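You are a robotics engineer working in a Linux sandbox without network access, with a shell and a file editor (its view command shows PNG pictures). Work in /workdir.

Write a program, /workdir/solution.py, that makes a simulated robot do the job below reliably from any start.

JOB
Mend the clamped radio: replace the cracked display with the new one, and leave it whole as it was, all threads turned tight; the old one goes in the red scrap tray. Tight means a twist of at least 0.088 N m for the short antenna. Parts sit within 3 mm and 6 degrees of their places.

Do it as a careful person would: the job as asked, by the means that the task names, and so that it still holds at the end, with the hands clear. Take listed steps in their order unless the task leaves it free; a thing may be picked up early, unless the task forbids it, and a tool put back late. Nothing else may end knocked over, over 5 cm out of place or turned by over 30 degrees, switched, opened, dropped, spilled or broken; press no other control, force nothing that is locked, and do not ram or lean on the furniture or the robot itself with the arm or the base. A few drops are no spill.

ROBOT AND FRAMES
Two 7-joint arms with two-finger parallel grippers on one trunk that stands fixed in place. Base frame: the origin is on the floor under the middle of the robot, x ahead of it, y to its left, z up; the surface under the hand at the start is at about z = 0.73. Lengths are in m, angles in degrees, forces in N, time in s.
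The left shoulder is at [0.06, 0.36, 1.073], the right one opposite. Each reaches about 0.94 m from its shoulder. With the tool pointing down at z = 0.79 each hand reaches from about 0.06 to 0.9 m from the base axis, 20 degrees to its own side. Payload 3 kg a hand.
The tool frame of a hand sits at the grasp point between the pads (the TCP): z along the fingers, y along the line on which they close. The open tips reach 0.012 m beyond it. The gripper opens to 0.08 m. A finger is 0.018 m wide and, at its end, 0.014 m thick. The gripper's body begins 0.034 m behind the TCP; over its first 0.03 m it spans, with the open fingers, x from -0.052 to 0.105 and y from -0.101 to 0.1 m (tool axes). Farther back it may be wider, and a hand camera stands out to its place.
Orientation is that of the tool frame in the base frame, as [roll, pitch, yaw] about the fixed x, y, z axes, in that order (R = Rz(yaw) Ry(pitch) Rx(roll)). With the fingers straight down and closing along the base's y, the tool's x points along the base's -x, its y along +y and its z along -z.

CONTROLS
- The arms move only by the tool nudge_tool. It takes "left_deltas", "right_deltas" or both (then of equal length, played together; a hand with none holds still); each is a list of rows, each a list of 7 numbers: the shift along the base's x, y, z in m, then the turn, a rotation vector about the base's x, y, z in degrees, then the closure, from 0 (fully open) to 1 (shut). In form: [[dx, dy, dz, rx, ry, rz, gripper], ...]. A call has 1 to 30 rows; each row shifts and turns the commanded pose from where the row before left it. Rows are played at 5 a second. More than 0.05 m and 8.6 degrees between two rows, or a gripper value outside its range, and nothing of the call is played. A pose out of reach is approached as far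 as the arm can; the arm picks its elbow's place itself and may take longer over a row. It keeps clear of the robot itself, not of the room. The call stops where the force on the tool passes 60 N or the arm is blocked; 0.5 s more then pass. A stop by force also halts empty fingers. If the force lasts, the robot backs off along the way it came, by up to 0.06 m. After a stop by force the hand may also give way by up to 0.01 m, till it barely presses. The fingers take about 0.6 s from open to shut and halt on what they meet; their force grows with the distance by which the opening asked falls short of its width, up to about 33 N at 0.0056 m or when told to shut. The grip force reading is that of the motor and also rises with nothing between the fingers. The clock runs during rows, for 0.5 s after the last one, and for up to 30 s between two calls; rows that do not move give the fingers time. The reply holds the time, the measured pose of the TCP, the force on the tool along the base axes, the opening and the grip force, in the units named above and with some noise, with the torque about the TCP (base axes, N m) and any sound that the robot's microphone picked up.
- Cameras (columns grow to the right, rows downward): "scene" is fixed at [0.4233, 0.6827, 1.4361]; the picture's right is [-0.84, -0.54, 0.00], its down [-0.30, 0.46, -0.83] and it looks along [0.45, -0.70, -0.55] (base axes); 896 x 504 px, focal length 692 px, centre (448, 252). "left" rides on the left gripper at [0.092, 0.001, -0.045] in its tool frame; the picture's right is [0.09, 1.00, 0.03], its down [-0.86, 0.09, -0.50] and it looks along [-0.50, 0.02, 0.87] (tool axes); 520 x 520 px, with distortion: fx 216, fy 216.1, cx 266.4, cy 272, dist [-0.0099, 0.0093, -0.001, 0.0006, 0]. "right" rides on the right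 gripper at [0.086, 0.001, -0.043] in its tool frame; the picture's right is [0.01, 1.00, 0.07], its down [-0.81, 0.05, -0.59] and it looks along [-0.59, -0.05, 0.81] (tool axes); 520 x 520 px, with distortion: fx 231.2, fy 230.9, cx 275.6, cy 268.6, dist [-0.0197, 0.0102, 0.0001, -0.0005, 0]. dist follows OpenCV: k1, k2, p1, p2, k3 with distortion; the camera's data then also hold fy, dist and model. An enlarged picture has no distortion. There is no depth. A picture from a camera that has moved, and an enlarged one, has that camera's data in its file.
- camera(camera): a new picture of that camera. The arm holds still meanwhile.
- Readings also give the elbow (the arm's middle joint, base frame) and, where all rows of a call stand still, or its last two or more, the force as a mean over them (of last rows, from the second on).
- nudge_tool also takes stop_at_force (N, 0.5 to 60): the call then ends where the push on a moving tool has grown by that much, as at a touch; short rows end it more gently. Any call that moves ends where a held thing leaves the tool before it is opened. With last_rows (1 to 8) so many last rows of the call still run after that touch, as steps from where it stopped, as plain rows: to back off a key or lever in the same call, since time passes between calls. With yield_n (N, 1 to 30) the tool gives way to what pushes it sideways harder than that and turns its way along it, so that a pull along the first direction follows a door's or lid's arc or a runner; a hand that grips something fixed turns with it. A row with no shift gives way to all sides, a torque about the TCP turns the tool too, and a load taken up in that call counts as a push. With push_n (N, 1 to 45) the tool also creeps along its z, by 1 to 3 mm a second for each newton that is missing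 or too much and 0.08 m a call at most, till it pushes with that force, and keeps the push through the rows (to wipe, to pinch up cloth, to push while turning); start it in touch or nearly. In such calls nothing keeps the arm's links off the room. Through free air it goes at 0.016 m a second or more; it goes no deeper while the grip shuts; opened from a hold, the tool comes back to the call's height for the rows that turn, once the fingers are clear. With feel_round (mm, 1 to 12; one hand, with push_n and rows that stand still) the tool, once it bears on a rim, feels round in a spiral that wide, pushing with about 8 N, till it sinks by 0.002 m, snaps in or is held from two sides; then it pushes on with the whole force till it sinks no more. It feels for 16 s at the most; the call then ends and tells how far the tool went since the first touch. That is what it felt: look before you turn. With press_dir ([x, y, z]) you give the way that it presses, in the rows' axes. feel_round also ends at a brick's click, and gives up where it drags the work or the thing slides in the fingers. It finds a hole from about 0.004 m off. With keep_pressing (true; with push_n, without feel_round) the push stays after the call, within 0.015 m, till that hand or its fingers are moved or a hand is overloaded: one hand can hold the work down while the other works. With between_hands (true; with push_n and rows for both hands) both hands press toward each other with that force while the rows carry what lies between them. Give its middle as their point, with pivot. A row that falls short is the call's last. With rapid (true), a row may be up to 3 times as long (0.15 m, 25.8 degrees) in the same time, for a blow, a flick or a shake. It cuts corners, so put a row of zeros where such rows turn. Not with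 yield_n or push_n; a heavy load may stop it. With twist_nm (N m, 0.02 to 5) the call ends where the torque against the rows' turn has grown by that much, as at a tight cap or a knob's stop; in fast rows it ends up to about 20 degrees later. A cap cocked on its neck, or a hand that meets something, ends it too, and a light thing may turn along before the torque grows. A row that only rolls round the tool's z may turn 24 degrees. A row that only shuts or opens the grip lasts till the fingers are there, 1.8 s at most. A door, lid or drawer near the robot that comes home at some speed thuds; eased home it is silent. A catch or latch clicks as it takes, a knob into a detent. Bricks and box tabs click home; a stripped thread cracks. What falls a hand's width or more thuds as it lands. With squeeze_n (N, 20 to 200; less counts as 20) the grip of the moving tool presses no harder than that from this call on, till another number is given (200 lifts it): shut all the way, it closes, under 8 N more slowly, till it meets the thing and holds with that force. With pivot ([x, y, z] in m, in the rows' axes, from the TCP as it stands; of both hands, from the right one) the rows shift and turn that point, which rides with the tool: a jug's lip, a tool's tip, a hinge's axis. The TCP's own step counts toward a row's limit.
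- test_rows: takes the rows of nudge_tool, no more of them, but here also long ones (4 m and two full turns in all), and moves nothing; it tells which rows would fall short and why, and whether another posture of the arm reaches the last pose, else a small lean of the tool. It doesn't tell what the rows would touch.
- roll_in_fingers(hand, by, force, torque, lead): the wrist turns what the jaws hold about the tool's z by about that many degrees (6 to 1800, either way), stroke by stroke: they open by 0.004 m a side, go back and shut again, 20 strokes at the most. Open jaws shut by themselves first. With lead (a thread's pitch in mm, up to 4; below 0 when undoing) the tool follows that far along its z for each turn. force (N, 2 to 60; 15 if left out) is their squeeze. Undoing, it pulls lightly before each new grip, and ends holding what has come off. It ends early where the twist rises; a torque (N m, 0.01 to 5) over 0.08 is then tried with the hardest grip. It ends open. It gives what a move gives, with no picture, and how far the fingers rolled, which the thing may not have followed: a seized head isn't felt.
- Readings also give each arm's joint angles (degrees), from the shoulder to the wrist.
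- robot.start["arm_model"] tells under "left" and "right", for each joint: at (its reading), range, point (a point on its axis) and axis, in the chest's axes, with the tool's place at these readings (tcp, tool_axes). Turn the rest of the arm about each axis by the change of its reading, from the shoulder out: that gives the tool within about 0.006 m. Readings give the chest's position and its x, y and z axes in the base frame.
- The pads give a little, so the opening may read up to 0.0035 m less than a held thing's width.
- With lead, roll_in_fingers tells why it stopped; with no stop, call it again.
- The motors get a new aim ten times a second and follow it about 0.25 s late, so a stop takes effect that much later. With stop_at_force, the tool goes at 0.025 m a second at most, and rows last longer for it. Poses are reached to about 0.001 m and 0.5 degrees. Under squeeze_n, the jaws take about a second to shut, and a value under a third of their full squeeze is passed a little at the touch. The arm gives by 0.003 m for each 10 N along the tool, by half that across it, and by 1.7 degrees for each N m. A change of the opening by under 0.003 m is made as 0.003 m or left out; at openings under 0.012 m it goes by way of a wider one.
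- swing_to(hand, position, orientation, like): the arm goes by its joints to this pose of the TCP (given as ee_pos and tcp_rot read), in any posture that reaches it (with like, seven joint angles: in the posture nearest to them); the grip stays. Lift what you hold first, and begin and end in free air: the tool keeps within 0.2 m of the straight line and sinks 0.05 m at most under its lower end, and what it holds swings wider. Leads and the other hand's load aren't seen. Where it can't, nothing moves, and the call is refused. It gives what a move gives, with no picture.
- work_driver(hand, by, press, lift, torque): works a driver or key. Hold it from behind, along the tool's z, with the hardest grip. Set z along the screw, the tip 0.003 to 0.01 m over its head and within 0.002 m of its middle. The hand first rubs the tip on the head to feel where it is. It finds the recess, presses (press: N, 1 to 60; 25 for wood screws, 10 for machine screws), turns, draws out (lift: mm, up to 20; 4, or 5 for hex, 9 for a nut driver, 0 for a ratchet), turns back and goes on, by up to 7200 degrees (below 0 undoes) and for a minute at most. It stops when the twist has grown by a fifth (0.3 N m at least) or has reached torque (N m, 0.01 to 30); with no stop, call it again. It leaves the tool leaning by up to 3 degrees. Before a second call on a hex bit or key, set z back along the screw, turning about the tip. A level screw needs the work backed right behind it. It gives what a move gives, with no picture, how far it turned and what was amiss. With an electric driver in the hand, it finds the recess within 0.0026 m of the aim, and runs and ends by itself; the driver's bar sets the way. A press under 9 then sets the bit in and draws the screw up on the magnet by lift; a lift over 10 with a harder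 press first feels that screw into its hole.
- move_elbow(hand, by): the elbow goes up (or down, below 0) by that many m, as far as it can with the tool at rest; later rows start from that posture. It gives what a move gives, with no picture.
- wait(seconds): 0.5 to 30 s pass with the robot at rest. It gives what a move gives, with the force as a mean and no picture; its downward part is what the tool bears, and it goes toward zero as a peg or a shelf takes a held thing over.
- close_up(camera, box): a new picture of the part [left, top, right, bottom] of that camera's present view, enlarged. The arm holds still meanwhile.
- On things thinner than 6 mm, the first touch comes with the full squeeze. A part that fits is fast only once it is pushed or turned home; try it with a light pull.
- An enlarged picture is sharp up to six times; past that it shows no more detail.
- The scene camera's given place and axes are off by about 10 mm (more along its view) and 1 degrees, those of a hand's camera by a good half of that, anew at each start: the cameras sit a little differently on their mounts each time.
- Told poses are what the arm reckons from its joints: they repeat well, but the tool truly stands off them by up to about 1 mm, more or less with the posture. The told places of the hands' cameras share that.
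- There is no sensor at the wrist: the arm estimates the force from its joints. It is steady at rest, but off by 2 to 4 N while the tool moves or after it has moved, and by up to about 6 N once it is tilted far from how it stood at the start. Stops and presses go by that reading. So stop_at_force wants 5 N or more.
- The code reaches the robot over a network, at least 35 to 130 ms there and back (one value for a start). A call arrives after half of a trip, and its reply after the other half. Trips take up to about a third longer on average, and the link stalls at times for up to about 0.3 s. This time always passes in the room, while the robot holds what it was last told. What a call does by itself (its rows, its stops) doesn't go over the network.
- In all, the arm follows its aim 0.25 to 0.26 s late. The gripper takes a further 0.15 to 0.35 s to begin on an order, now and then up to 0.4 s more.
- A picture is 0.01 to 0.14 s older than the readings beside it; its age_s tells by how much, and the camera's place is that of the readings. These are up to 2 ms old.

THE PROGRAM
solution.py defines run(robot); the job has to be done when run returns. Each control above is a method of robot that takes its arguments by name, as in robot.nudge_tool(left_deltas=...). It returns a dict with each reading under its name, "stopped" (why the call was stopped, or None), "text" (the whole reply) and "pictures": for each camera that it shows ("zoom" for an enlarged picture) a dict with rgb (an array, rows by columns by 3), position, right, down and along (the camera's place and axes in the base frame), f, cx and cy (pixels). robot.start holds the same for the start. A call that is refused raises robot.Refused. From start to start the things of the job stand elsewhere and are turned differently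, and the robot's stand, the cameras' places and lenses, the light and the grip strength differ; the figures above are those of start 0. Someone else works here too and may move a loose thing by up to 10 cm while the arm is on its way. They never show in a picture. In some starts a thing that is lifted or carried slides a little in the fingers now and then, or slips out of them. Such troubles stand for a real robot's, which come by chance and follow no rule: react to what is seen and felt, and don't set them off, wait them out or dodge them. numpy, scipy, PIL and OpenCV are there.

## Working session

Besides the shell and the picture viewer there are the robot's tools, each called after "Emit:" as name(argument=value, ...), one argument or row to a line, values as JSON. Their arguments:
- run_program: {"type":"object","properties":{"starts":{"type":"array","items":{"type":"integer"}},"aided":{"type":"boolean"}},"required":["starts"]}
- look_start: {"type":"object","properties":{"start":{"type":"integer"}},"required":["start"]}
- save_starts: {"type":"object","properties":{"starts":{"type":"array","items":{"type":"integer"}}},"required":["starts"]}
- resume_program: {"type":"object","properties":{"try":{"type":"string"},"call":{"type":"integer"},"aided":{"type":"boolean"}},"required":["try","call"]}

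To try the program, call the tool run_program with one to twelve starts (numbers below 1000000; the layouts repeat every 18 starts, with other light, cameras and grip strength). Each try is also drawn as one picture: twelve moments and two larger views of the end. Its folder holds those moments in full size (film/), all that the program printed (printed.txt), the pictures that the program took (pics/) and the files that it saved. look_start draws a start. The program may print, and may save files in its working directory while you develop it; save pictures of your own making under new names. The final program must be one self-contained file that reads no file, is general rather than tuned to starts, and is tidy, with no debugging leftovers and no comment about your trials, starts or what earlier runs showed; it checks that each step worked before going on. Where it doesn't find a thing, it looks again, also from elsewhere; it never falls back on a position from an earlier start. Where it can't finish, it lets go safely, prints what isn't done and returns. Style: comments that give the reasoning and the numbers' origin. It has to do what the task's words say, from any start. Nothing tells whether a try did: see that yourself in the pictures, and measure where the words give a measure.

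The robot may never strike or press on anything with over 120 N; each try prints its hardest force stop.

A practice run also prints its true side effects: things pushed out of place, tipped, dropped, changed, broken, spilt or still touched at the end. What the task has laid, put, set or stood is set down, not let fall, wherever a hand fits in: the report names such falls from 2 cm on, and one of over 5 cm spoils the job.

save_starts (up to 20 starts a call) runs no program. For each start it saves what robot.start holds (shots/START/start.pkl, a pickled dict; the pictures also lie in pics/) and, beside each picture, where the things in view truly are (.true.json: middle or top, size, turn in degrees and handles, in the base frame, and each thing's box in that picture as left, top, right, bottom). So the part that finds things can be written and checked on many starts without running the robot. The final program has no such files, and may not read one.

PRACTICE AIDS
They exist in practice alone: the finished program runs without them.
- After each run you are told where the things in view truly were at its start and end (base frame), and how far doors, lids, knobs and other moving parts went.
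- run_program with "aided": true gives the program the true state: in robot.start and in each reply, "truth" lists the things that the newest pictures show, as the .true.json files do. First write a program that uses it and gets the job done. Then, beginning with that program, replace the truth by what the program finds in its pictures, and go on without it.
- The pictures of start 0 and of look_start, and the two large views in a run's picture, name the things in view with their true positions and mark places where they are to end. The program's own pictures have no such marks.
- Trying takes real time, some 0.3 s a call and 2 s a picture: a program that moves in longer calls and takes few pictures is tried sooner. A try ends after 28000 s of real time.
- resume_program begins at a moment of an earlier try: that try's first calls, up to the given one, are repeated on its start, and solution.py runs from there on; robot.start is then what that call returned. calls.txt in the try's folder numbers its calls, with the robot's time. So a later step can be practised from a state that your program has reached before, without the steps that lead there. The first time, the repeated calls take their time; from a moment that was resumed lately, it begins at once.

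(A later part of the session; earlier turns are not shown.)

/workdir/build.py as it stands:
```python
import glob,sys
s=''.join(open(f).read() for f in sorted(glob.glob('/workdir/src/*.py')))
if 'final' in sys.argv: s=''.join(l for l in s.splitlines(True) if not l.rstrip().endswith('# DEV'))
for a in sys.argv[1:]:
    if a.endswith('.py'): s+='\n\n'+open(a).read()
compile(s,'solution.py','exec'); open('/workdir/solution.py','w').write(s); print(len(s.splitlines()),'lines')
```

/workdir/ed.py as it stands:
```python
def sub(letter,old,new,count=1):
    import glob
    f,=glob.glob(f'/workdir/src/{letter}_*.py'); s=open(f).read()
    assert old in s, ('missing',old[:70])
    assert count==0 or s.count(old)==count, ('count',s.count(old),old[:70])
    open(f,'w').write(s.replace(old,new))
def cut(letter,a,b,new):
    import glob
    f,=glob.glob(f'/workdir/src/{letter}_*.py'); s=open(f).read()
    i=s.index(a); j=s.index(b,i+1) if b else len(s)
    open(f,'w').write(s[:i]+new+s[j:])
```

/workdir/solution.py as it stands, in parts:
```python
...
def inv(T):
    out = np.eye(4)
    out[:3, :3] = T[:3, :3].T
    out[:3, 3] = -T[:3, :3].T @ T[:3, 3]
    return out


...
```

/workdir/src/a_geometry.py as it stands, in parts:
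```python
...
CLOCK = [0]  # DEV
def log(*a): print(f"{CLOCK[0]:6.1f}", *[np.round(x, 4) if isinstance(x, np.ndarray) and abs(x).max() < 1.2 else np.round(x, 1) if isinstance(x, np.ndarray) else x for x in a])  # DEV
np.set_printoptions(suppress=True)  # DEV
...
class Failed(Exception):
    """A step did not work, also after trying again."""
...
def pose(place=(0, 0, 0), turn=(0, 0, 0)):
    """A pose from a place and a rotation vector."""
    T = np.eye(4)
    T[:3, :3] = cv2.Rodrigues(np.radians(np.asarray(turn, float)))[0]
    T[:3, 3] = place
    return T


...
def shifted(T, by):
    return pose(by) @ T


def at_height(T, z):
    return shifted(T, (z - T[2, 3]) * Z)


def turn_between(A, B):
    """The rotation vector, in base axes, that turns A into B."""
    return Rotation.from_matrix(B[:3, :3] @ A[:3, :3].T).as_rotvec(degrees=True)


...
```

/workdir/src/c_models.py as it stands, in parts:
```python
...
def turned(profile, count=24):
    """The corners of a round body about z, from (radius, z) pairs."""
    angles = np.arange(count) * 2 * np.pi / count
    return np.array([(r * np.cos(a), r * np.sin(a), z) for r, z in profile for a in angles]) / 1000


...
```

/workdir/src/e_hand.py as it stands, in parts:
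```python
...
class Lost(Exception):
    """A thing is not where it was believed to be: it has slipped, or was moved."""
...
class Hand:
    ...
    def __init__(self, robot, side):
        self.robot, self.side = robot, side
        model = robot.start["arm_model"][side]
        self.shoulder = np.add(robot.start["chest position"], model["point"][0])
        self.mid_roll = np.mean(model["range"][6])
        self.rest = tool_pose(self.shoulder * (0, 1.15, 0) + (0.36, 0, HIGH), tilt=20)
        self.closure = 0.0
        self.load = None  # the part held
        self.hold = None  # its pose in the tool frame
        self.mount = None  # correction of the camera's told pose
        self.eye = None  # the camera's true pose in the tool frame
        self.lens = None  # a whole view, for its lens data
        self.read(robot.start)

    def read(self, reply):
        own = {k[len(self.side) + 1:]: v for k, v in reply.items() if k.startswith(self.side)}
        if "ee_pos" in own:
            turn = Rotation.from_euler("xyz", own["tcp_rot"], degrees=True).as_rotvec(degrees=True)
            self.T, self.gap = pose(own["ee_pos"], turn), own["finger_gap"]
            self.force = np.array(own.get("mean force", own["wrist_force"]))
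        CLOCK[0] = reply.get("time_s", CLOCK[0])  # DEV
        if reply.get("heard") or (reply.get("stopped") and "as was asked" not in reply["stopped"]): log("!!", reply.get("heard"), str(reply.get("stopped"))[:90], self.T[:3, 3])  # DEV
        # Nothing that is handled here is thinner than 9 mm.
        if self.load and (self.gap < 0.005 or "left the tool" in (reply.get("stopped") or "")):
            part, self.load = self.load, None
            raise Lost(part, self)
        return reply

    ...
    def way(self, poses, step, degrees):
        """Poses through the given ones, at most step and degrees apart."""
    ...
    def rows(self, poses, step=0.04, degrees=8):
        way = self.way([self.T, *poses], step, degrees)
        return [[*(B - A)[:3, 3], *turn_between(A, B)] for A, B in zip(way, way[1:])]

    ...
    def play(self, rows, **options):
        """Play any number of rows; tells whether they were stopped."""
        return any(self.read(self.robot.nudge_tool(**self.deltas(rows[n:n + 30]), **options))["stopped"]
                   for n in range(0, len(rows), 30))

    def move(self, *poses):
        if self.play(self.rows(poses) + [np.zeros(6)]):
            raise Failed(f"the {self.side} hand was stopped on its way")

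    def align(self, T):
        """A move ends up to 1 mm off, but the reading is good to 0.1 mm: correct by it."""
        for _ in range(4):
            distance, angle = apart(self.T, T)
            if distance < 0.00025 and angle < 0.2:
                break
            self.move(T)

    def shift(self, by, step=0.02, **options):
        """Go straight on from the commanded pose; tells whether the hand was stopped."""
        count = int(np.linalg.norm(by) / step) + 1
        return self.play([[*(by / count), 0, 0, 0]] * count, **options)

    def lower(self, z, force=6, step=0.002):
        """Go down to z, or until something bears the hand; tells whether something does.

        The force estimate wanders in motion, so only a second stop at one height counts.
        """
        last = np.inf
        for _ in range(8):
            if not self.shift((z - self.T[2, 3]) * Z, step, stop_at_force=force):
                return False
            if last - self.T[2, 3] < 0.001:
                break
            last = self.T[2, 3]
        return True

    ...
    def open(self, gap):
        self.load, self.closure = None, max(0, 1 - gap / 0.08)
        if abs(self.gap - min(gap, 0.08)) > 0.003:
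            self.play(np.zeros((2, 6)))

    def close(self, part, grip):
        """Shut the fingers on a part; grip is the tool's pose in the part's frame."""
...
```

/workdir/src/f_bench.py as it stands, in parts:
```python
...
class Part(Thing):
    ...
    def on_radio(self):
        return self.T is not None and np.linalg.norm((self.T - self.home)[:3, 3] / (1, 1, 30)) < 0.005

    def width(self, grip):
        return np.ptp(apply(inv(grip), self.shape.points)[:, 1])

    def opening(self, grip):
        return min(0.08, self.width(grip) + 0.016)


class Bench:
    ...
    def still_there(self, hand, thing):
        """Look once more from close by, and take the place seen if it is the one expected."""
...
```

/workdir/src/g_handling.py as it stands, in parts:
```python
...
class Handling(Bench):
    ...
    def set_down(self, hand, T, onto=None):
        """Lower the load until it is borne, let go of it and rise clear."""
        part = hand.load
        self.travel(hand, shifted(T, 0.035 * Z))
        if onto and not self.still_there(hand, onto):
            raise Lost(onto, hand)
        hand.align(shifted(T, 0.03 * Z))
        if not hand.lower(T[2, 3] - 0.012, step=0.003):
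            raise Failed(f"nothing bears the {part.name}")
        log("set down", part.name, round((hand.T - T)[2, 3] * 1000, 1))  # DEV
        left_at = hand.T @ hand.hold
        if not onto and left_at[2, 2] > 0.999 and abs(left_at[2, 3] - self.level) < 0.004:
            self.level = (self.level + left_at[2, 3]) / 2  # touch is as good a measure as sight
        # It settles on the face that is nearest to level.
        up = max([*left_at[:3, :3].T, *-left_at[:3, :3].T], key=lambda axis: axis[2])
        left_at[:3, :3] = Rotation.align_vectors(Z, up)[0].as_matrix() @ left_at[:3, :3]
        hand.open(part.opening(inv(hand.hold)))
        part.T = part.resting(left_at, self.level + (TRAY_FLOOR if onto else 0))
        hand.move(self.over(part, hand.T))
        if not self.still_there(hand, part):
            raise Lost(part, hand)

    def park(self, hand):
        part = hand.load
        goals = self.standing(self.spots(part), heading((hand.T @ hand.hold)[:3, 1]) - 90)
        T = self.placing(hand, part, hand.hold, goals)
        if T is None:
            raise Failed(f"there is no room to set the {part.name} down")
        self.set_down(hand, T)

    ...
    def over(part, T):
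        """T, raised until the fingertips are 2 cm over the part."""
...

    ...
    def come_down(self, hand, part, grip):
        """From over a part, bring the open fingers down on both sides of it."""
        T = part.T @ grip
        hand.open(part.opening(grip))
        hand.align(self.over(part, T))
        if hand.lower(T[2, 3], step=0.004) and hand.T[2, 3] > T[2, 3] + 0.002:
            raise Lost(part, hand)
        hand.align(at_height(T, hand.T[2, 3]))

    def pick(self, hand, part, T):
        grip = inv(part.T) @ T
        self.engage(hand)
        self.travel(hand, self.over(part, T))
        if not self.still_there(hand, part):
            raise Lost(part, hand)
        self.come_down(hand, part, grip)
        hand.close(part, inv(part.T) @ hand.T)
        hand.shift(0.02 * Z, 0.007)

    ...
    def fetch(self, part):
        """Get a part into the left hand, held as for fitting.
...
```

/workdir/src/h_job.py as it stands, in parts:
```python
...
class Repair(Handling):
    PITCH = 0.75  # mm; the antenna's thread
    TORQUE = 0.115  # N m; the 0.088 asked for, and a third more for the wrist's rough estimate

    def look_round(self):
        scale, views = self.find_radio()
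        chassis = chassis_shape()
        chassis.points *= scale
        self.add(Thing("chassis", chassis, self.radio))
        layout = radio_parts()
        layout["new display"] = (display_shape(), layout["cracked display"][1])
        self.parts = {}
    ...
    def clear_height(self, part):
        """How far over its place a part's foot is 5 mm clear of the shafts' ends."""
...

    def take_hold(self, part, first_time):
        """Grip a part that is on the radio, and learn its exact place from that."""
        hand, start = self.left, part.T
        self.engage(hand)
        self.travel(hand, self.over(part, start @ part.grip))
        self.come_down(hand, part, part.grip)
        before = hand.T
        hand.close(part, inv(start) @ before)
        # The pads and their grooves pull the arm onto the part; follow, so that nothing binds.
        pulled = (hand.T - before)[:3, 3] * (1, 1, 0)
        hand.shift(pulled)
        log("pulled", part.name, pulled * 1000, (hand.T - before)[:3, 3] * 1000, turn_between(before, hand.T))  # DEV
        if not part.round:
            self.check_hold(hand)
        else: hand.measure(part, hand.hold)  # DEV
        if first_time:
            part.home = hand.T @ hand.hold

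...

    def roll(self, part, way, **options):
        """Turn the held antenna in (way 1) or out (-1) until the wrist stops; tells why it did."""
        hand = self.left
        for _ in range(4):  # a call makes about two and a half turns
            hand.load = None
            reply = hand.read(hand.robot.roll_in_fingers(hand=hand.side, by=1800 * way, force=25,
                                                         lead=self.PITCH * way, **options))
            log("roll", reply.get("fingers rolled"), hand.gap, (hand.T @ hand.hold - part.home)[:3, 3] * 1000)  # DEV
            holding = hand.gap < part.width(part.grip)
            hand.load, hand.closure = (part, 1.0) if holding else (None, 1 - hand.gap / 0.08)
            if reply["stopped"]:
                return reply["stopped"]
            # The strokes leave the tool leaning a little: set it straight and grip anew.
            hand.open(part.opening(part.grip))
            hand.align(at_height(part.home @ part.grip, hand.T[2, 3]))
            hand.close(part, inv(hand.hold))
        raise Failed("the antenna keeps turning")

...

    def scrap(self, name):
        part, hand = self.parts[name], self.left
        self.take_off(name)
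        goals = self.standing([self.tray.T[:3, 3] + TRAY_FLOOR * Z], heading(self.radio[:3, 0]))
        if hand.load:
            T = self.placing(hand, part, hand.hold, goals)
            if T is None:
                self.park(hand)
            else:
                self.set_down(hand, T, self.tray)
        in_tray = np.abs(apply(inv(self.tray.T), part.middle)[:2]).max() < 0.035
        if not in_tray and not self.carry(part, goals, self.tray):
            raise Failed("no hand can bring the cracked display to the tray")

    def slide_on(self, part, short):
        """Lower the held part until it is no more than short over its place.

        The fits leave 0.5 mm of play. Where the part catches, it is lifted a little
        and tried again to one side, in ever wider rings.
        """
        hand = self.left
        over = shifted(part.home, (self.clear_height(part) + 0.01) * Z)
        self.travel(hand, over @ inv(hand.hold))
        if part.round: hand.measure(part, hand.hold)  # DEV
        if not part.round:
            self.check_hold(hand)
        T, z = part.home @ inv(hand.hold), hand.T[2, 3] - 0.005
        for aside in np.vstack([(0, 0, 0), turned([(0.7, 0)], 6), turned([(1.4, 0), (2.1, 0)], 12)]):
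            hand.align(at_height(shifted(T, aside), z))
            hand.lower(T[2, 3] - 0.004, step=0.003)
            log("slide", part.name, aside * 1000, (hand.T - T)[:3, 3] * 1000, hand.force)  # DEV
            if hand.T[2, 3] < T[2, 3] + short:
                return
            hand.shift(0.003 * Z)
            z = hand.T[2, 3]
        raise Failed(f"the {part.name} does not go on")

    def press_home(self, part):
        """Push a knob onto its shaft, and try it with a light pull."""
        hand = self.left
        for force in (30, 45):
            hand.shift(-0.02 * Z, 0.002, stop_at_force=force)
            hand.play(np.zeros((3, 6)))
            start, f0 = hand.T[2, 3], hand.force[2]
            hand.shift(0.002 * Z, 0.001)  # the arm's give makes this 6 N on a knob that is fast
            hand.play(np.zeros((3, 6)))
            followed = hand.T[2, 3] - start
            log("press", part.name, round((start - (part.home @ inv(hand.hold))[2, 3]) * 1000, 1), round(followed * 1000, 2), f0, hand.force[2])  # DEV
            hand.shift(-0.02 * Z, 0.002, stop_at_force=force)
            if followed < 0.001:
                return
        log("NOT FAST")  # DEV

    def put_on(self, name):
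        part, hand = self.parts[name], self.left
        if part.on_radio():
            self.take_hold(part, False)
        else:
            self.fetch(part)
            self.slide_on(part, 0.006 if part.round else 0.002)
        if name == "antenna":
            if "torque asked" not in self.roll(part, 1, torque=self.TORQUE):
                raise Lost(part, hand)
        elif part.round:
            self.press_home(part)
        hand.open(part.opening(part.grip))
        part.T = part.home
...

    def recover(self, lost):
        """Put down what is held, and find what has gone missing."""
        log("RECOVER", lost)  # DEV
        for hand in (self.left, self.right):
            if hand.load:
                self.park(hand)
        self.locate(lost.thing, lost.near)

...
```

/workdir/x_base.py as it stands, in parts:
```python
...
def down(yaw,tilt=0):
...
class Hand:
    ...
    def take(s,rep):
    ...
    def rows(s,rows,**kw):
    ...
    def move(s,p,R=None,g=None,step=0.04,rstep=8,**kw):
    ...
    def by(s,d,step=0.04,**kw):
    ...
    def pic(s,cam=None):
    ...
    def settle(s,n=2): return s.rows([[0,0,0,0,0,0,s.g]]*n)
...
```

```bash
cd /workdir; cat runs/014_start12/printed.txt | head -90; echo; head -60 runs/014_start14/printed.txt
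```

```text
   0.0 ===== find the radio, the tray and the new display
  10.8 mount left [-2.6 -2.  -0.9] 0.98
  26.1 radio 0.66 [0.7506 0.0773 0.6883] [1.0188 1.0188 0.9425]
  41.3 radio 0.71 [0.7512 0.0772 0.6853] 11.3 [1.0405 1.0405 0.9583]
  41.3 leaflet 0.63 [0.9794 0.0658 0.6853] [0.9365 1.0108 0.9789]
  41.3 locate scrap tray 0.83 [ 0.6783 -0.0805  0.6853]
  69.1   candidate new display 0.74 5 [0.6148 0.0369 0.6853] [0. 0. 1.] -150
  69.1   candidate new display 0.21 5 [ 0.8445 -0.0442  0.6853] [0. 0. 1.] -34
  69.1   candidate new display 0.13 4 [0.8335 0.2739 0.691 ] [0.3826 0.9239 0.    ] 68
  69.1   candidate new display 0.14 5 [ 0.7024 -0.019   0.7237] [-0.  0. -1.] 81
  69.1   candidate new display 0.1 5 [0.7886 0.37   0.7072] [0.5252 0.851  0.    ] -212
  69.1 locate new display 0.74 [0.6148 0.0369 0.6853]
  69.1 ===== take off the antenna
  94.2 close antenna 0.0143 0.0171 [0.5 1.3 1.1]
  95.0 pulled antenna [ 0.6  0.2 -0. ] [ 0.6  0.2 -0.1] [ 0.1962  0.039  -0.1   ]
  95.0 hold antenna 0.5 [ 3.   0.2 -1.5] [-0.3187  0.8467  0.    ]
 159.9 roll -890.0 0.0243 [-0.8 -0.6  2.7]
 171.3 close antenna 0.0139 0.0171 [-3.2  1.   1.9]
 179.7 !! None it has come off its thread and is still held [0.7543 0.0991 0.9019]
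 179.7 roll -170.0 0.0139 [-0.8 -0.3  8.5]
 180.8 placing antenna left [0.6703 0.2797 0.7459] [  0.3   0.   91.3 143.8] 0 0.02
 192.4 set down antenna -0.0
 195.4 still antenna 0.77 [0.1092 0.2213 0.    ] 0.0
 195.4 ===== take off the volume knob
 214.0 close volume knob 0.0181 0.0185 [-1.1  0.  -1.8]
 214.7 pulled volume knob [-0.4  0.  -0. ] [-0.4  0.  -0.1] [0. 0. 0.]
 214.7 hold volume knob 0.64 [-0.7624  0.1114 -0.2492] [-0.  -4.7  0. ]
 216.5 placing volume knob left [0.6308 0.1594 0.6987] [  0.   -0.1 -63.6   0.8] 0 0.02
 220.3 !! pop None [0.6307 0.159  0.7502]
 228.5 set down volume knob -1.0
 230.9 still volume knob 0.86 [0.2959 0.5859 0.    ] 0.0
 230.9 ===== take off the channel knob
 243.3 close channel knob 0.0141 0.0146 [0.9 1.1 2.8]
 244.1 pulled channel knob [0.  0.4 0. ] [0.  0.4 0.1] [-0.4309  0.1196 -0.7003]
 244.1 hold channel knob 0.83 [-1.3  0.  -0.1] [-0.0027 -0.1389 -0.    ]
 246.1 placing channel knob left [0.5501 0.1901 0.7005] [  -0.    -0.1 -154.1  -90. ] 0 0.02
 250.9 !! pop None [0.5501 0.1901 0.7516]
 259.0 set down channel knob -1.2
 261.4 still channel knob 0.95 [-1.9  0.6  0. ] 0.0
 261.4 ===== take off the housing
 283.1 close housing 0.0619 0.0625 [-0.7  -0.91  0.27]
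 283.9 pulled housing [-0.2  0.1  0. ] [-0.2  0.1  0. ] [ 0.0198 -0.098   0.    ]
 283.9 hold housing 0.59 [ 0.3337  0.3478 -0.3447] [-0.1343  0.1797 -0.5231]
 291.9 placing housing left [0.7499 0.25   0.7897] [-0.   0.  11.4 65.5] 0 0.02
 304.0 set down housing 0.3
 306.6 still housing 0.92 [-0.0384 -0.5965  0.    ] 0.4
 306.6 ===== put the cracked display in the tray
 323.8 close cracked display 0.0432 0.044 [0.27 0.31 0.23]
 324.6 pulled cracked display [ 0.  -0.1  0. ] [ 0.  -0.1  0.1] [0. 0. 0.]
 324.6 hold cracked display 0.71 [0.8487 0.3452 0.1741] [0.  1.3 0.1]
 328.7 placing cracked display left [ 0.674  -0.0814  0.7235] [ 0.7 -1.1 11.7 92.4] 0 0.02
 332.3 still scrap tray 0.99 [ 3.7 -0.8  0. ] 0.4
 340.8 set down cracked display 0.1
 343.2 still cracked display 0.94 [0.8766 0.254  0.    ] 0.1
 343.2 ===== fit the new display
 348.8 placing new display left [0.56   0.1    0.7197] [  15.    13.2 -228.7 -156.2] 0 0.02
 348.8 carry new display left [-17.4  -9.9 -60.4  14.8] 0.02
 353.7 still new display 0.6 [ 1.3 -0.1  0. ] 0.0
 368.6 close new display 0.0109 0.0114 [1.7 0.3 2.2]
 385.5 set down new display -0.3
 387.9 still new display 0.58 [0.0789 0.0584 0.    ] 0.0
 397.8 still new display 0.93 [ 0.4621 -1.0651  0.    ] 0.1
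 411.7 close new display 0.0437 0.0437 [ 0.02 -0.06  0.76]
 416.4 hold new display 0.73 [ 0.466  -0.3838 -1.0335] [ 0.1  1.4 -0. ]
 427.8 slide new display [0. 0. 0.] [-0.3231 -0.3581  0.0274] [0.5 2.2 3. ]
 430.6 still new display 0.8 [0.005  0.0374 0.    ] 0.2
 430.6 ===== fit the housing
 433.6 still housing 0.86 [ 0.2835 -0.0683  0.    ] 0.6
 447.9 close housing 0.0622 0.0624 [2.1 0.6 1.2]
 452.6 hold housing 0.77 [ 0.3053  0.11   -0.6576] [ 0.0223  0.2042 -0.5381]
 467.6 slide housing [0. 0. 0.] [ 0.089  -0.5871  0.2554] [0.5 1.3 4.4]
 471.0 still housing 0.8 [ 0.0062 -0.8052  0.    ] 0.0
 471.0 ===== fit the channel knob
 477.7 still channel knob 0.97 [ 0.1375 -0.3319  0.    ] 0.0
 492.4 close channel knob 0.0141 0.0146 [ 0.37 -0.84  1.12]
 498.1 hold channel knob 0.96 [-0.9002 -0.0827  0.0648] [-0.0081 -0.2842  0.    ]
 505.4 slide channel knob [0. 0. 0.] [ 0.6 -0.2  9.4] [ 0.9 -0.1  2.1]
 513.2 slide channel knob [0.7 0.  0. ] [ 0.6353 -0.7645  1.1484] [-0.3  0.1  1.4]
 519.6 press channel knob 1.1 1.2 4.66 1.14
 529.0 press channel knob 0.9 0.0 36.6 33.89
 531.7 !! snap stopped in row 11 (left hand): the force on the tool passed its limit at 64 N (the reading [0.7589 0.0754 0.8469]
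 534.9 still channel knob 0.95 [-0.1019 -0.4066  0.    ] 0.0
 534.9 ===== fit the volume knob
 538.3 still volume knob 0.89 [0.0029 0.1166 0.    ] 0.0
 551.7 close volume knob 0.018 0.0185 [-1.3  1.6  1. ]
 556.4 hold volume knob 0.91 [-1.4 -0.4  0.8] [-0.0006  0.6581  0.    ]
 565.2 slide volume knob [0. 0. 0.] [0.6 0.5 2.4] [-0.9  2.1 -0.2]
 571.6 press volume knob 2.4 0.2 2.67 -0.26
 577.2 still volume knob 0.53 [-0.3 -2.3  0. ] 0.0
 577.2 ===== fit the antenna

   0.0 ===== find the radio, the tray and the new display
  10.3 mount left [ 0.2  0.9 -6.2] 0.94
  25.4 radio 0.71 [0.6834 0.1897 0.7304] [0.9685 0.9685 0.9371]
  40.5 radio 0.78 [0.6831 0.1895 0.7277] 9.2 [0.9953 0.9953 0.9505]
  40.5 leaflet 0.62 [0.9079 0.2891 0.7277] [0.9938 1.0321 0.9974]
  40.5 locate scrap tray 0.83 [ 0.594  -0.0134  0.7277]
  62.9   candidate new display 0.71 5 [0.5199 0.131  0.7277] [0. 0. 1.] -172
  62.9   candidate new display 0.2 5 [0.7852 0.0412 0.7331] [-0.7291 -0.6844  0.    ] -137
  62.9   candidate new display 0.09 4 [0.7197 0.4409 0.7331] [ 0.9538 -0.3005  0.    ] -17
  62.9   candidate new display 0.22 5 [0.7504 0.0301 0.7277] [0. 0. 1.] 43
  62.9   candidate new display 0.14 2 [0.701  0.2261 0.7486] [ 0.8632 -0.5048  0.    ] 60
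  62.9 locate new display 0.71 [0.5199 0.131  0.7277]
  62.9 ===== take off the antenna
  86.6 close antenna 0.0138 0.0163 [-0.11  0.77  0.29]
  87.4 pulled antenna [0.1 0.2 0. ] [0.1 0.2 0. ] [0. 0. 0.]
  87.4 hold antenna 0.47 [-12.1  -0.2  -2.9] [ -0.3 -10.3   0. ]
 153.0 roll -920.0 0.0227 [-0.7 -1.2  2.4]
 165.2 close antenna 0.0134 0.0163 [-0.95  0.81 -0.69]
 187.6 !! None it has come off its thread and is still held [0.6861 0.2107 0.9432]
 187.6 roll -380.0 0.0134 [-0.7 -0.3  8.9]
 188.5 placing antenna left [0.5904 0.3704 0.7879] [ -0.2   0.  104.  147.9] 0 0.02
 199.9 set down antenna -1.1
 202.4 still antenna 0.92 [0.3705 0.6348 0.    ] 0.0
 202.4 ===== take off the volume knob
 221.5 close volume knob 0.0173 0.0178 [-1.15 -1.17  0.29]
 222.2 pulled volume knob [-0.5 -0.4  0. ] [-0.5 -0.4  0.2] [ 0.1803 -0.477   0.1996]
 222.2 hold volume knob 0.57 [ 3.2  0.  -1.4] [-0.0037 -0.8917 -0.    ]
 223.9 !! pop None [0.6922 0.1702 0.9032]
 223.9 placing volume knob left [0.5699 0.2798 0.7406] [ -0.   -0.2  84.2 138.1] 0 0.02
 238.6 set down volume knob -1.8
 241.0 still volume knob 0.87 [-0.1112 -0.8023  0.    ] 0.0
 241.0 ===== take off the channel knob
 260.6 close channel knob 0.0138 0.014 [-0.2  1.5 -1.2]
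 261.4 pulled channel knob [-0.3 -0.1  0. ] [-0.3  0.   0. ] [0. 0. 0.]
 261.4 hold channel knob 0.92 [-1.0824  0.0182  0.173 ] [ 0.0185 -0.2674 -0.    ]
 263.1 !! pop None [0.6894 0.1892 0.9033]
 263.1 placing channel knob left [0.7701 0.3103 0.7406] [  -0.1   -0.2 -110.8  -61.8] 0 0.02
 274.7 set down channel knob -2.1
 277.0 still channel knob 0.95 [0.1919 0.0814 0.    ] 0.0
 277.0 ===== take off the housing
 296.5 close housing 0.0595 0.0598 [-0.7  1.7 -1.2]
 297.3 pulled housing [ 0.  -0.1  0. ] [ 0.  -0.1  0. ] [0. 0. 0.]
 297.3 hold housing 0.55 [0.2207 0.4466 0.1071] [-0.0317 -0.1679 -0.4161]
 305.1 placing housing left [0.6704 0.3401 0.8306] [-0.2  0.3  9.3 56.2] 0 0.02
 316.5 set down housing -0.7
 319.0 still housing 0.82 [ 0.1056 -0.0794  0.    ] 0.1
 319.0 ===== put the cracked display in the tray
 335.6 close cracked display 0.0416 0.0419 [-1.2 -0.6 -0. ]
 336.4 pulled cracked display [-0.1 -0.1  0. ] [-0.1 -0.1  0. ] [0. 0. 0.]
 336.4 hold cracked display 0.73 [ 1.2 -0.1  0.6] [0.0495 0.9891 0.1177]
 340.6 placing cracked display left [ 0.5907 -0.0139  0.7661] [ 0.1 -1.2  9.6 89.8] 0 0.02
 344.1 still scrap tray 0.77 [-1.0401 -0.107   0.    ] 0.3
 352.4 set down cracked display -1.3
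 354.7 still cracked display 0.94 [0.4696 0.3845 0.    ] 0.1
 354.7 ===== fit the new display
 361.0 still new display 0.91 [-0.0791  0.4711  0.    ] 1.7
 373.3 close new display 0.0416 0.0418 [ 0.03  1.05 -0.86]
 382.1 hold new display 0.73 [-0.1  0.1  1.2] [0.0155 1.1893 0.3698]
 392.9 slide new display [0. 0. 0.] [-0.1941 -0.708  -0.655 ] [-0.3  0.8 -0.2]
 395.6 still new display 0.77 [-0.8008 -0.6074  0.    ] 0.1
```

View /workdir/runs/014_start12/film.png

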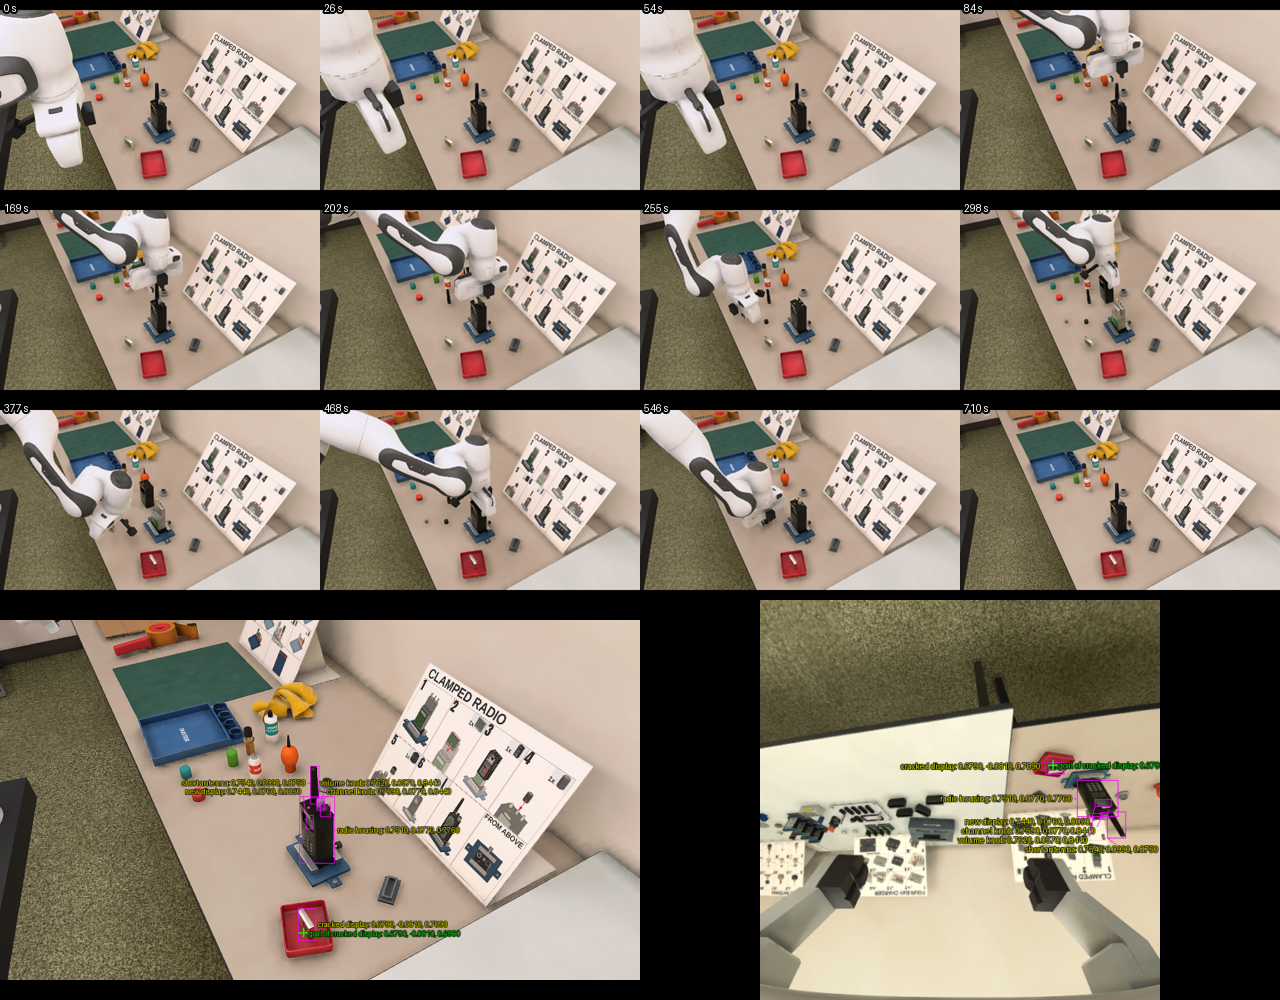

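```bash
cd /workdir && tail -12 runs/014_start14/calls.txt | cut -c1-220; tail -8 runs/014_start12/calls.txt | cut -c1-220; cat x_base.py | head -70
```

```text
341 635.8 s roll_in_fingers
342 637.1 s nudge_tool
343 641.7 s nudge_tool
344 642.6 s nudge_tool
345 643.6 s nudge_tool
346 644.6 s nudge_tool
347 646.7 s nudge_tool
348 672.1 s roll_in_fingers
349 673.3 s nudge_tool
350 675.0 s nudge_tool
351 675.1 s close_up
352 679.7 s nudge_tool
380 626.6 s nudge_tool
381 628.0 s nudge_tool
382 629.2 s nudge_tool
383 700.6 s roll_in_fingers
384 701.8 s nudge_tool
385 703.6 s nudge_tool
386 703.7 s close_up
387 709.5 s nudge_tool
import numpy as np, cv2, pickle
from scipy.spatial.transform import Rotation as Rot
def down(yaw,tilt=0):
    return Rot.from_euler('z',yaw,degrees=True)*Rot.from_euler('y',-tilt,degrees=True)*Rot.from_euler('xyz',[180,0,180],degrees=True)
class Hand:
    def __init__(s,robot,side):
        s.r=robot; s.side=side; s.g=0.; s.truth={}; s.take(robot.start); s.n=0
    def take(s,rep):
        s.rep=rep
        if rep.get('stopped') or rep.get('heard'): print('      !!',rep.get('time_s'),rep.get('stopped'),rep.get('heard'))
        for t in rep.get('truth') or []: s.truth[t['name']]=t
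        if s.side+'_ee_pos' not in rep: return rep
        k=s.side+'_'
        s.p=np.array(rep[k+'ee_pos']); s.R=Rot.from_euler('xyz',rep[k+'tcp_rot'],degrees=True)
        s.F=np.array(rep[k+'wrist_force']); s.M=np.array(rep[k+'moment']); s.gap=rep[k+'finger_gap']; s.gf=rep[k+'grasp_force']; s.q=rep[k+'joint angles']
        return rep
    def say(s,m=''):
        print(f"{m:14s} t={s.rep.get('time_s')} p={s.p} rot={np.round((s.R*down(0).inv()).as_euler('xyz',degrees=True),1)} F={s.F} M={s.M} gap={s.gap} gf={s.gf} stop={s.rep['stopped']}", {k:v for k,v in s.rep.items() if not k.startswith(('left','right','chest')) and k not in('text','stopped','time_s','truth','pictures')})
    def rows(s,rows,**kw):
        return s.take(s.r.nudge_tool(**{s.side+'_deltas':[[float(v) for v in r] for r in rows]},**kw))
    def move(s,p,R=None,g=None,step=0.04,rstep=8,**kw):
        R=R or s.R
        if g is not None: s.g=g
        d=np.array(p)-s.p; w=(R*s.R.inv()).as_rotvec(degrees=True)
        n=max(1,int(np.ceil(max(np.linalg.norm(d)/step,np.linalg.norm(w)/rstep))))
        left=n
        while left>0:
            m=min(30,left); left-=m
            rep=s.rows([[*(d/n),*(w/n),s.g]]*m,**kw)
            if rep['stopped']: break
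        return rep
    def by(s,d,step=0.04,**kw):
        d=np.array(d,float); n=max(1,int(np.ceil(np.linalg.norm(d)/step)))
        return s.rows([[*(d/n),0,0,0,s.g]]*n,**kw)
    def grip(s,gap,n=3,**kw):
        s.g=1-gap/0.08
        return s.rows([[0,0,0,0,0,0,s.g]]*n,**kw)
    def pic(s,cam=None):
        rep=s.take(s.r.camera(camera=cam or s.side)); return list(rep['pictures'].values())[0]
    def zoom_at(s,P,half,cam=None):
        c=s.pic(cam) if cam!='scene' or not hasattr(s,'sc') else s.sc
        if cam=='scene': s.sc=c
        v=np.array(P)-c['position']; z=v@c['along']
        u=c['cx']+c['f']*(v@c['right'])/z; w=c['cy']+c['f']*(v@c['down'])/z; h=c['f']*half/z
        H,W=c['rgb'].shape[:2]
        box=[max(0,u-h),max(0,w-h),min(W,u+h),min(H,w+h)]
        return s.take(s.r.close_up(camera=cam or s.side,box=[int(b) for b in box]))['pictures']['zoom']
    def T(s,*names):
        for n in names: print('   TRUE',{k:v for k,v in s.truth[n].items() if k!='box'})
    def settle(s,n=2): return s.rows([[0,0,0,0,0,0,s.g]]*n)
    def fine(s,p,R,g=None,**kw):
        s.move(p,R,g,**kw); s.settle(); s.move(p,R); s.settle()
```

```bash
cd /workdir && cat x_base.py > solution.py && cat >> solution.py <<'E'
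def run(robot):
    h=Hand(robot,'left'); print(robot.start['text'][:900]); h.g=1-h.gap/0.08
    def yaw():
        h.pic('scene'); t=h.truth['short antenna']; return t['yaw'],t['centre'][2]
    print(yaw())
    for tq in (0.09,0.115,0.14,0.17,0.2,0.25,0.3,0.4,0.5):
        r=h.take(robot.roll_in_fingers(hand='left',by=120,force=25,lead=0.75,torque=tq))
        print(tq,r.get('fingers rolled'),yaw(),h.M,h.gap)
E
```

```text
(no output)
```

Emit:
resume_program(
  try="014_start14",
  call=348,
  aided=true,
)

```text
start 14: the program ran to its end; ended at 841 s after 19 calls; force stops 0; side effects: the hand isn't clear of mend antenna; picture: runs/015_start14/film.png
truly, at the start (base frame, m): new display middle [0.518, 0.131, 0.745], turned 100.0 degrees; radio housing middle [0.683, 0.189, 0.816], turned -81.0 degrees; channel knob middle [0.689, 0.189, 0.884], turned -81.0 degrees; volume knob middle [0.692, 0.17, 0.882], turned -81.0 degrees; short antenna middle [0.686, 0.21, 0.915], turned -81.0 degrees; cracked display middle [0.675, 0.188, 0.845], turned -81.0 degrees; red scrap tray top [0.593, -0.013, 0.73], turned -64.0 degrees; tube cap middle [0.436, 0.543, 0.736], turned 133.0 degrees; swab tube middle [0.605, 0.489, 0.76], turned -65.0 degrees; scrap tray middle [0.593, -0.013, 0.737], turned -64.0 degrees; brush cap middle [0.567, 0.581, 0.745], turned 137.0 degrees; bottle cap middle [0.436, 0.628, 0.738], turned 101.0 degrees
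truly, at the end (base frame, m): new display middle [0.676, 0.188, 0.845], turned -81.0 degrees; radio housing middle [0.682, 0.19, 0.816], turned -81.0 degrees; channel knob middle [0.689, 0.189, 0.884], turned -81.0 degrees; volume knob middle [0.692, 0.17, 0.882], turned -82.0 degrees; short antenna middle [0.686, 0.21, 0.915], turned 60.0 degrees; cracked display middle [0.595, -0.013, 0.749], turned -81.0 degrees; red scrap tray top [0.593, -0.013, 0.73], turned -64.0 degrees; display holder middle [0.763, 0.031, 0.733], turned 43.0 degrees; antenna holder middle [0.733, 0.439, 0.737], turned -91.0 degrees; scrap tray middle [0.593, -0.013, 0.737], turned -64.0 degrees; leaflet middle [0.999, 0.297, 0.864], turned -86.0 degrees; swab tube middle [0.605, 0.489, 0.76], turned -65.0 degrees; air blower middle [0.791, 0.53, 0.777], turned -91.0 degrees; brush cap middle [0.567, 0.581, 0.745], turned 137.0 degrees
      !! 672.1 the twist at the wrist rose to the torque asked for None
time_s: 672.1
left_ee_pos: [0.6861, 0.2094, 0.9347]
left_tcp_rot: [179.9, 0.5, 83.3]
left_wrist_force: [0.8, 0.8, -0.8]
left_mean force: [0.7, 0.62, -0.77]
left_moment: [-0.06, -0.02, -0.09]
left_finger_gap: 0.0224
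left_grasp_force: 0.0
left_joint angles: [-2.3, 26.0, 17.4, 104.8, -9.2, 50.4, -77.4]
left_elbow: [0.2701, 0.3439, 1.322]
right_ee_pos: [0.3603, -0.4135, 1.1203]
right_tcp_rot: [-179.9, 20.0, -179.8]
right_wrist_force: [1.3, -1.1, 0.4]
right_mean force: [1.26, -1.14, 0.4]
right_moment: [0.22, 0.51, -0.04]
right_finger_gap: 0.08
right_grasp_force: 0.0
right_joint angles: [3.9, -63.6, -14.1, 165.1, -13.1, 58.2, 0.1]
right_elbow: [-0.186, -0.3971, 1.285]
chest position: [0.0001, -0.0, 1.0729]
chest axes: [[1.0, 0.0, 0.0], [0.0, 1.0, 0.0], [0.0, 0.0, 1.0]]
fingers rolled: 231.0
strokes: 4
stopped: the twist at the wrist rose to the torque asked for
(67.0, 0.915)
      !! 684.2 the twist at the wrist rose to the torque asked for None
0.09 0.0 (66.0, 0.915) [-0.14 -0.15  0.06] 0.0221
      !! 696.0 the twist at the wrist rose to the torque asked for None
0.115 1.0 (66.0, 0.915) [-0.09 -0.19  0.01] 0.0224
      !! 708.1 the twist at the wrist rose to the torque asked for None
0.14 1.0 (65.0, 0.915) [-0.05 -0.01 -0.06] 0.0224
0.17 120.0 (64.0, 0.915) [-0.08 -0.13  0.  ] 0.0221
0.2 120.0 (63.0, 0.915) [-0.16 -0.13 -0.09] 0.0224
0.25 120.0 (62.0, 0.915) [-0.05 -0.03 -0.06] 0.0221
0.3 120.0 (61.0, 0.915) [-0.07 -0.07  0.01] 0.0221
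0.4 120.0 (61.0, 0.915) [-0.19 -0.12 -0.01] 0.0221
0.5 120.0 (60.0, 0.915) [-0.24  0.03  0.1 ] 0.0221
```

```bash
cd /workdir
cat x_base.py > solution.py && cat >> solution.py <<'E'
def run(robot):
    h=Hand(robot,'left'); h.g=1-h.gap/0.08; h.by([0,0,0.1]); rng=np.random.default_rng(0)
    def mv(p,R):
        d=np.array(p)-h.p; w=(R*h.R.inv()).as_rotvec(degrees=True); h.rows([[*d,*w,h.g],[0]*6+[h.g]])
    e=lambda p: str(np.round((h.p-p)[:2]*1000,1))
    for k in range(6):
        p=np.array([rng.uniform(.56,.75),rng.uniform(-0.08,0.02),0.92]); R=down(rng.choice([-90,0]))
        for mode in 'AB':
            h.move(p+[-.1,.03,0.1],down(0)); h.move(p+[0,0,0.03],R); h.settle(1); s=mode+e(p)
            if mode=='A':
                for i in range(4): mv(p+[0,0,0.01],R); s+=e(p)
            else:
                for z in (0.02,0.012,0.007,0.003): mv(p+[0,0,z],R); s+=e(p)
            h.by([0,0,p[2]-h.p[2]-0.002],0.003,stop_at_force=8); s+=' -> '+e(p)
            h.by([0,0,-0.01],0.003,stop_at_force=8); print(s,e(p))
        h.by([0,0,0.1])
E
```

```text
(no output)
```

Emit:
resume_program(
  try="014_start14",
  call=348,
  aided=true,
)

```text
start 14: the program ran to its end; ended at 823 s after 115 calls; force stops 0; side effects: none; picture: runs/016_start14/film.png
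truly, at the start (base frame, m): new display middle [0.518, 0.131, 0.745], turned 100.0 degrees; radio housing middle [0.683, 0.189, 0.816], turned -81.0 degrees; channel knob middle [0.689, 0.189, 0.884], turned -81.0 degrees; volume knob middle [0.692, 0.17, 0.882], turned -81.0 degrees; short antenna middle [0.686, 0.21, 0.915], turned -81.0 degrees; cracked display middle [0.675, 0.188, 0.845], turned -81.0 degrees; red scrap tray top [0.593, -0.013, 0.73], turned -64.0 degrees; tube cap middle [0.436, 0.543, 0.736], turned 133.0 degrees; swab tube middle [0.605, 0.489, 0.76], turned -65.0 degrees; scrap tray middle [0.593, -0.013, 0.737], turned -64.0 degrees; brush cap middle [0.567, 0.581, 0.745], turned 137.0 degrees; bottle cap middle [0.436, 0.628, 0.738], turned 101.0 degrees
truly, at the end (base frame, m): new display middle [0.676, 0.188, 0.845], turned -81.0 degrees; radio housing middle [0.683, 0.19, 0.816], turned -80.0 degrees; channel knob middle [0.689, 0.189, 0.884], turned -81.0 degrees; volume knob middle [0.692, 0.17, 0.882], turned -82.0 degrees; short antenna middle [0.686, 0.21, 0.915], turned 67.0 degrees; cracked display middle [0.595, -0.013, 0.749], turned -81.0 degrees; red scrap tray top [0.593, -0.013, 0.73], turned -64.0 degrees; scrap tray middle [0.593, -0.013, 0.737], turned -64.0 degrees; display holder middle [0.763, 0.031, 0.733], turned 43.0 degrees
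      !! 672.1 the twist at the wrist rose to the torque asked for None
A[-0.2  0.2][-0.5 -0.3][-0.3 -0.2][0.6 0.3][0.3 0.2] -> [0.3 0.1] [-0.4 -0.6]
B[-0.2  0.4][-0.  -0.5][-0.2  0.6][ 0.2 -0.1][0.2 0.2] -> [ 0.2 -0.1] [0.2 0.1]
A[ 0.3 -0.3][-0.1  0.2][ 0.2 -0.9][-0.   0.1][-0.2  0.2] -> [-0.  -0.1] [ 0.1 -0.4]
B[-0.2 -0. ][0.1 0.2][0.1 0.1][-0.3 -0.1][-0.1 -0.1] -> [-0.3 -0. ] [ 0.1 -0.5]
A[ 0.1 -0.2][ 0.3 -0.2][ 0.4 -0.2][-0.8  0.3][ 0.7 -0.1] -> [-0.   0.2] [ 0.1 -0.2]
B[-0.1 -0.4][ 0.1 -0.7][-0.2  0.2][-0.2  0.1][0.9 0.4] -> [0.6 0.5] [0.7 0.5]
A[ 0.2 -0.6][-0.2  0.5][ 0.2 -0.8][-0.3  0.4][ 0.4 -0.3] -> [ 0.6 -0.3] [ 0.2 -0. ]
B[-0.1 -0.4][ 0.1 -0.2][-0.2  0.5][ 0.1 -0.5][0.7 0.3] -> [1.  0.3] [0.3 0.1]
A[-0.   0.1][0.1 0. ][-0.  0.][0.2 0.1][-0.  -0.1] -> [-0.5 -0.1] [-0.1 -0.7]
B[ 1.  -0.3][0.1 0.6][-0.2  0. ][-0.2 -0.2][ 0.3 -0.3] -> [ 0.2 -0.3] [ 0.5 -0.4]
A[ 0.4 -0.3][-0.1  0.3][-0.2  0.3][ 0.3 -0.5][0.2 0. ] -> [ 0.  -0.3] [ 0.  -0.1]
B[-0.3  0. ][-0.1 -0.3][ 0.  -0.7][0.4 0.6][-0.3  0.1] -> [-0.2  0.2] [-0.3  0. ]
```

```bash
cd /workdir && ls runs/014_start12 runs/014_start12/film | head -40; ls runs/014_start12/pics | wc -l; ls runs/014_start12/pics | tail -4; du -sh runs; df -h . | tail -1
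python3 - <<'E'
from ed import *
sub('a','''for x in a])  # DEV''','''for x in a], file=open("log.txt", "a"))  # DEV''')
sub('e','''        self.read(robot.start)

''','''        self.heard = ""
        self.read(robot.start)
        self.aim = self.T  # the commanded pose, from which rows go on

''')
sub('e','''        CLOCK[0] = reply''','''        self.heard += reply.get("heard") or ""
        CLOCK[0] = reply''')
sub('e','''            part, self.load = self.load, None
''','''            part, self.load, self.aim = self.load, None, self.T
''')
sub('e','way = self.way([self.T, *poses], step, degrees)','way = self.way([self.aim, *poses], step, degrees)')
cut('e','    def move(self','    def lower(self','''    def move(self, *poses):
        if self.play(self.rows(poses) + [np.zeros(6)]):
            self.aim = self.T
            raise Failed(f"the {self.side} hand was stopped on its way")
        # Each move ends some 0.3 mm off its aim, at random: trust a reading only by a quarter.
        T = poses[-1]
        self.aim = pose((T + (self.T - T) / 4)[:3, 3], turn_between(T, self.T) / 4) @ shifted(T, -T[:3, 3])

    def go_to_height(self, z, step=0.02, **options):
        """Go straight up or down; tells whether the hand was stopped."""
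        rise = z - self.aim[2, 3]
        count = int(abs(rise) / step) + 1
        stopped = self.play([[0, 0, rise / count, 0, 0, 0]] * count, **options)
        self.aim = at_height(self.aim, self.T[2, 3] if stopped else z)
        return stopped

    def rise(self, by, step=0.02, **options):
        return self.go_to_height(self.T[2, 3] + by, step, **options)

''')
sub('e','if not self.shift((z - self.T[2, 3]) * Z, step, stop_at_force=force):','if not self.go_to_height(z, step, stop_at_force=force):')
sub('g','''        hand.align(shifted(T, 0.03 * Z))
''','')
sub('g','hand.align(self.over(part, T))','hand.move(self.over(part, T))')
sub('g','''        hand.align(at_height(T, hand.T[2, 3]))
''','')
sub('g','hand.shift(0.02 * Z, 0.007)','hand.rise(0.02, 0.007)')
sub('g','hand.move(self.over(part, hand.T))','hand.move(self.over(part, hand.aim))')
sub('h','''        pulled = (hand.T - before)[:3, 3] * (1, 1, 0)
        hand.shift(pulled)
        log("pulled", part.name, pulled * 1000, (hand.T''','''        hand.move(hand.T)
        log("pulled", part.name, (hand.T''')
sub('h','''    TORQUE = 0.115  # N m; the 0.088 asked for, and a third more for the wrist's rough estimate
''','''    TIGHT = 0.1  # N m; the 0.088 asked for, and a little for the wrist's rough estimate
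    FIRM = 0.14  # N m; a margin on top of that, about where the pads begin to slip
''')
cut('h','    def roll(self','    def scrap(self','''    def roll(self, part, by, **options):
        """Turn the antenna in (by above 0) or out; tells why the wrist stopped, if it did."""
        hand = self.left
        hand.load = None
        reply = hand.read(hand.robot.roll_in_fingers(hand=hand.side, by=by, force=40,
                                                     lead=self.PITCH if by > 0 else -self.PITCH, **options))
        log("roll", options, reply.get("fingers rolled"), hand.gap, (hand.T @ hand.hold - part.home)[:3, 3] * 1000)  # DEV
        holding = hand.gap < part.width(part.grip)
        hand.load, hand.closure = (part, 1.0) if holding else (None, 1 - hand.gap / 0.08)
        hand.aim = hand.T
        return reply["stopped"]

    def screw(self, part, way, **options):
        """Roll the held antenna in (way 1) or out (-1) until the wrist stops; tells why it did."""
        hand = self.left
        for _ in range(4):  # a call makes about two and a half turns; the thread has under four
            stopped = self.roll(part, 1800 * way, **options)
            if stopped:
                return stopped
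            # The strokes leave the tool leaning a little: set it straight and grip anew.
            hand.open(part.opening(part.grip))
            hand.move(at_height(part.home @ part.grip, hand.T[2, 3]))
            hand.close(part, inv(hand.hold))
        raise Failed("the antenna keeps turning")

    def take_off(self, name):
        part, hand = self.parts[name], self.left
        if part.on_radio():
            self.take_hold(part, part.T is part.home)
            if name == "antenna" and "come off" not in self.screw(part, -1):
                raise Lost(part, hand)
            # A knob takes up to 42 N, under which the arm gives by up to 25 mm.
            clear = (part.home @ inv(hand.hold))[2, 3] + self.clear_height(part) + 0.02
            if hand.go_to_height(clear, 0.004, stop_at_force=55):
                raise Failed(f"the {name} does not come off")
            if name != "cracked display":
                self.park(hand)

''')
cut('h','        T, z = part.home @ inv(hand.hold), hand.T','    def recover(self','''        T, z = part.home @ inv(hand.hold), hand.T[2, 3] - 0.005
        for aside in np.vstack([np.zeros((2, 3)), turned([(0.7, 0)], 6), turned([(1.4, 0), (2.1, 0)], 12)]):
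            hand.move(at_height(shifted(T, aside), z))
            hand.lower(T[2, 3] - 0.006, step=0.003)
            log("slide", part.name, aside * 1000, (hand.T - T)[:3, 3] * 1000, hand.force)  # DEV
            if hand.T[2, 3] < T[2, 3] + short:
                return
            z = hand.T[2, 3] + 0.003
            hand.go_to_height(z)
        raise Failed(f"the {part.name} does not go on")

    def let_go(self, part):
        """Leave a part in its place on the radio."""
        hand = self.left
        hand.go_to_height(hand.T[2, 3])  # end any push first, or the hand would jump
        hand.open(part.opening(part.grip))
        part.T = part.home
        hand.go_to_height(self.over(part, hand.T)[2, 3], 0.01)

    def press_home(self, part):
        """Push a knob down with the shut fingertips until it is heard to snap."""
        hand = self.left
        above = self.over(part, part.home @ part.grip)
        for force in (25, 48, 55):
            if "snap" in hand.heard:
                break
            hand.move(above)
            hand.open(0.001)
            hand.go_to_height(above[2, 3] - 0.015)
            hand.rise(-0.045, 0.002, stop_at_force=force)
            log("press", part.name, force, round((hand.T[2, 3] - above[2, 3] + 0.02) * 1000, 1), hand.force[2])  # DEV
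            hand.go_to_height(above[2, 3])
        if "snap" not in hand.heard:
            raise Failed(f"the {part.name} does not snap home")

    def put_on(self, name):
        part, hand = self.parts[name], self.left
        hand.heard = ""
        if part.on_radio():
            self.take_hold(part, False)
        else:
            self.fetch(part)
            self.slide_on(part, 0.0055 if part.round else 0.002)
        if name == "antenna":
            if "torque asked" not in self.screw(part, 1, torque=self.TIGHT):
                raise Lost(part, hand)
            self.roll(part, 60, torque=self.FIRM)
        self.let_go(part)
        if name.endswith("knob"):
            self.press_home(part)
        self.still_there(hand, part); part.T = part.home  # DEV

''')
E
grep -n "align\|\.shift(" src/*.py; python3 build.py
```

```text
runs/014_start12:
calls.txt
film
film.png
keep.pkl
pics
printed.txt
solution.py

runs/014_start12/film:
00_0s.png
01_26s.png
02_54s.png
03_84s.png
04_169s.png
05_202s.png
06_255s.png
07_298s.png
08_377s.png
09_468s.png
10_546s.png
11_710s.png
134
400_zoom.json
400_zoom.png
425_zoom.json
425_zoom.png
549M	runs
/dev/vda        252G  2.1G   80G   3% /
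src/g_handling.py:72:        left_at[:3, :3] = Rotation.align_vectors(Z, up)[0].as_matrix() @ left_at[:3, :3]
1475 lines
```

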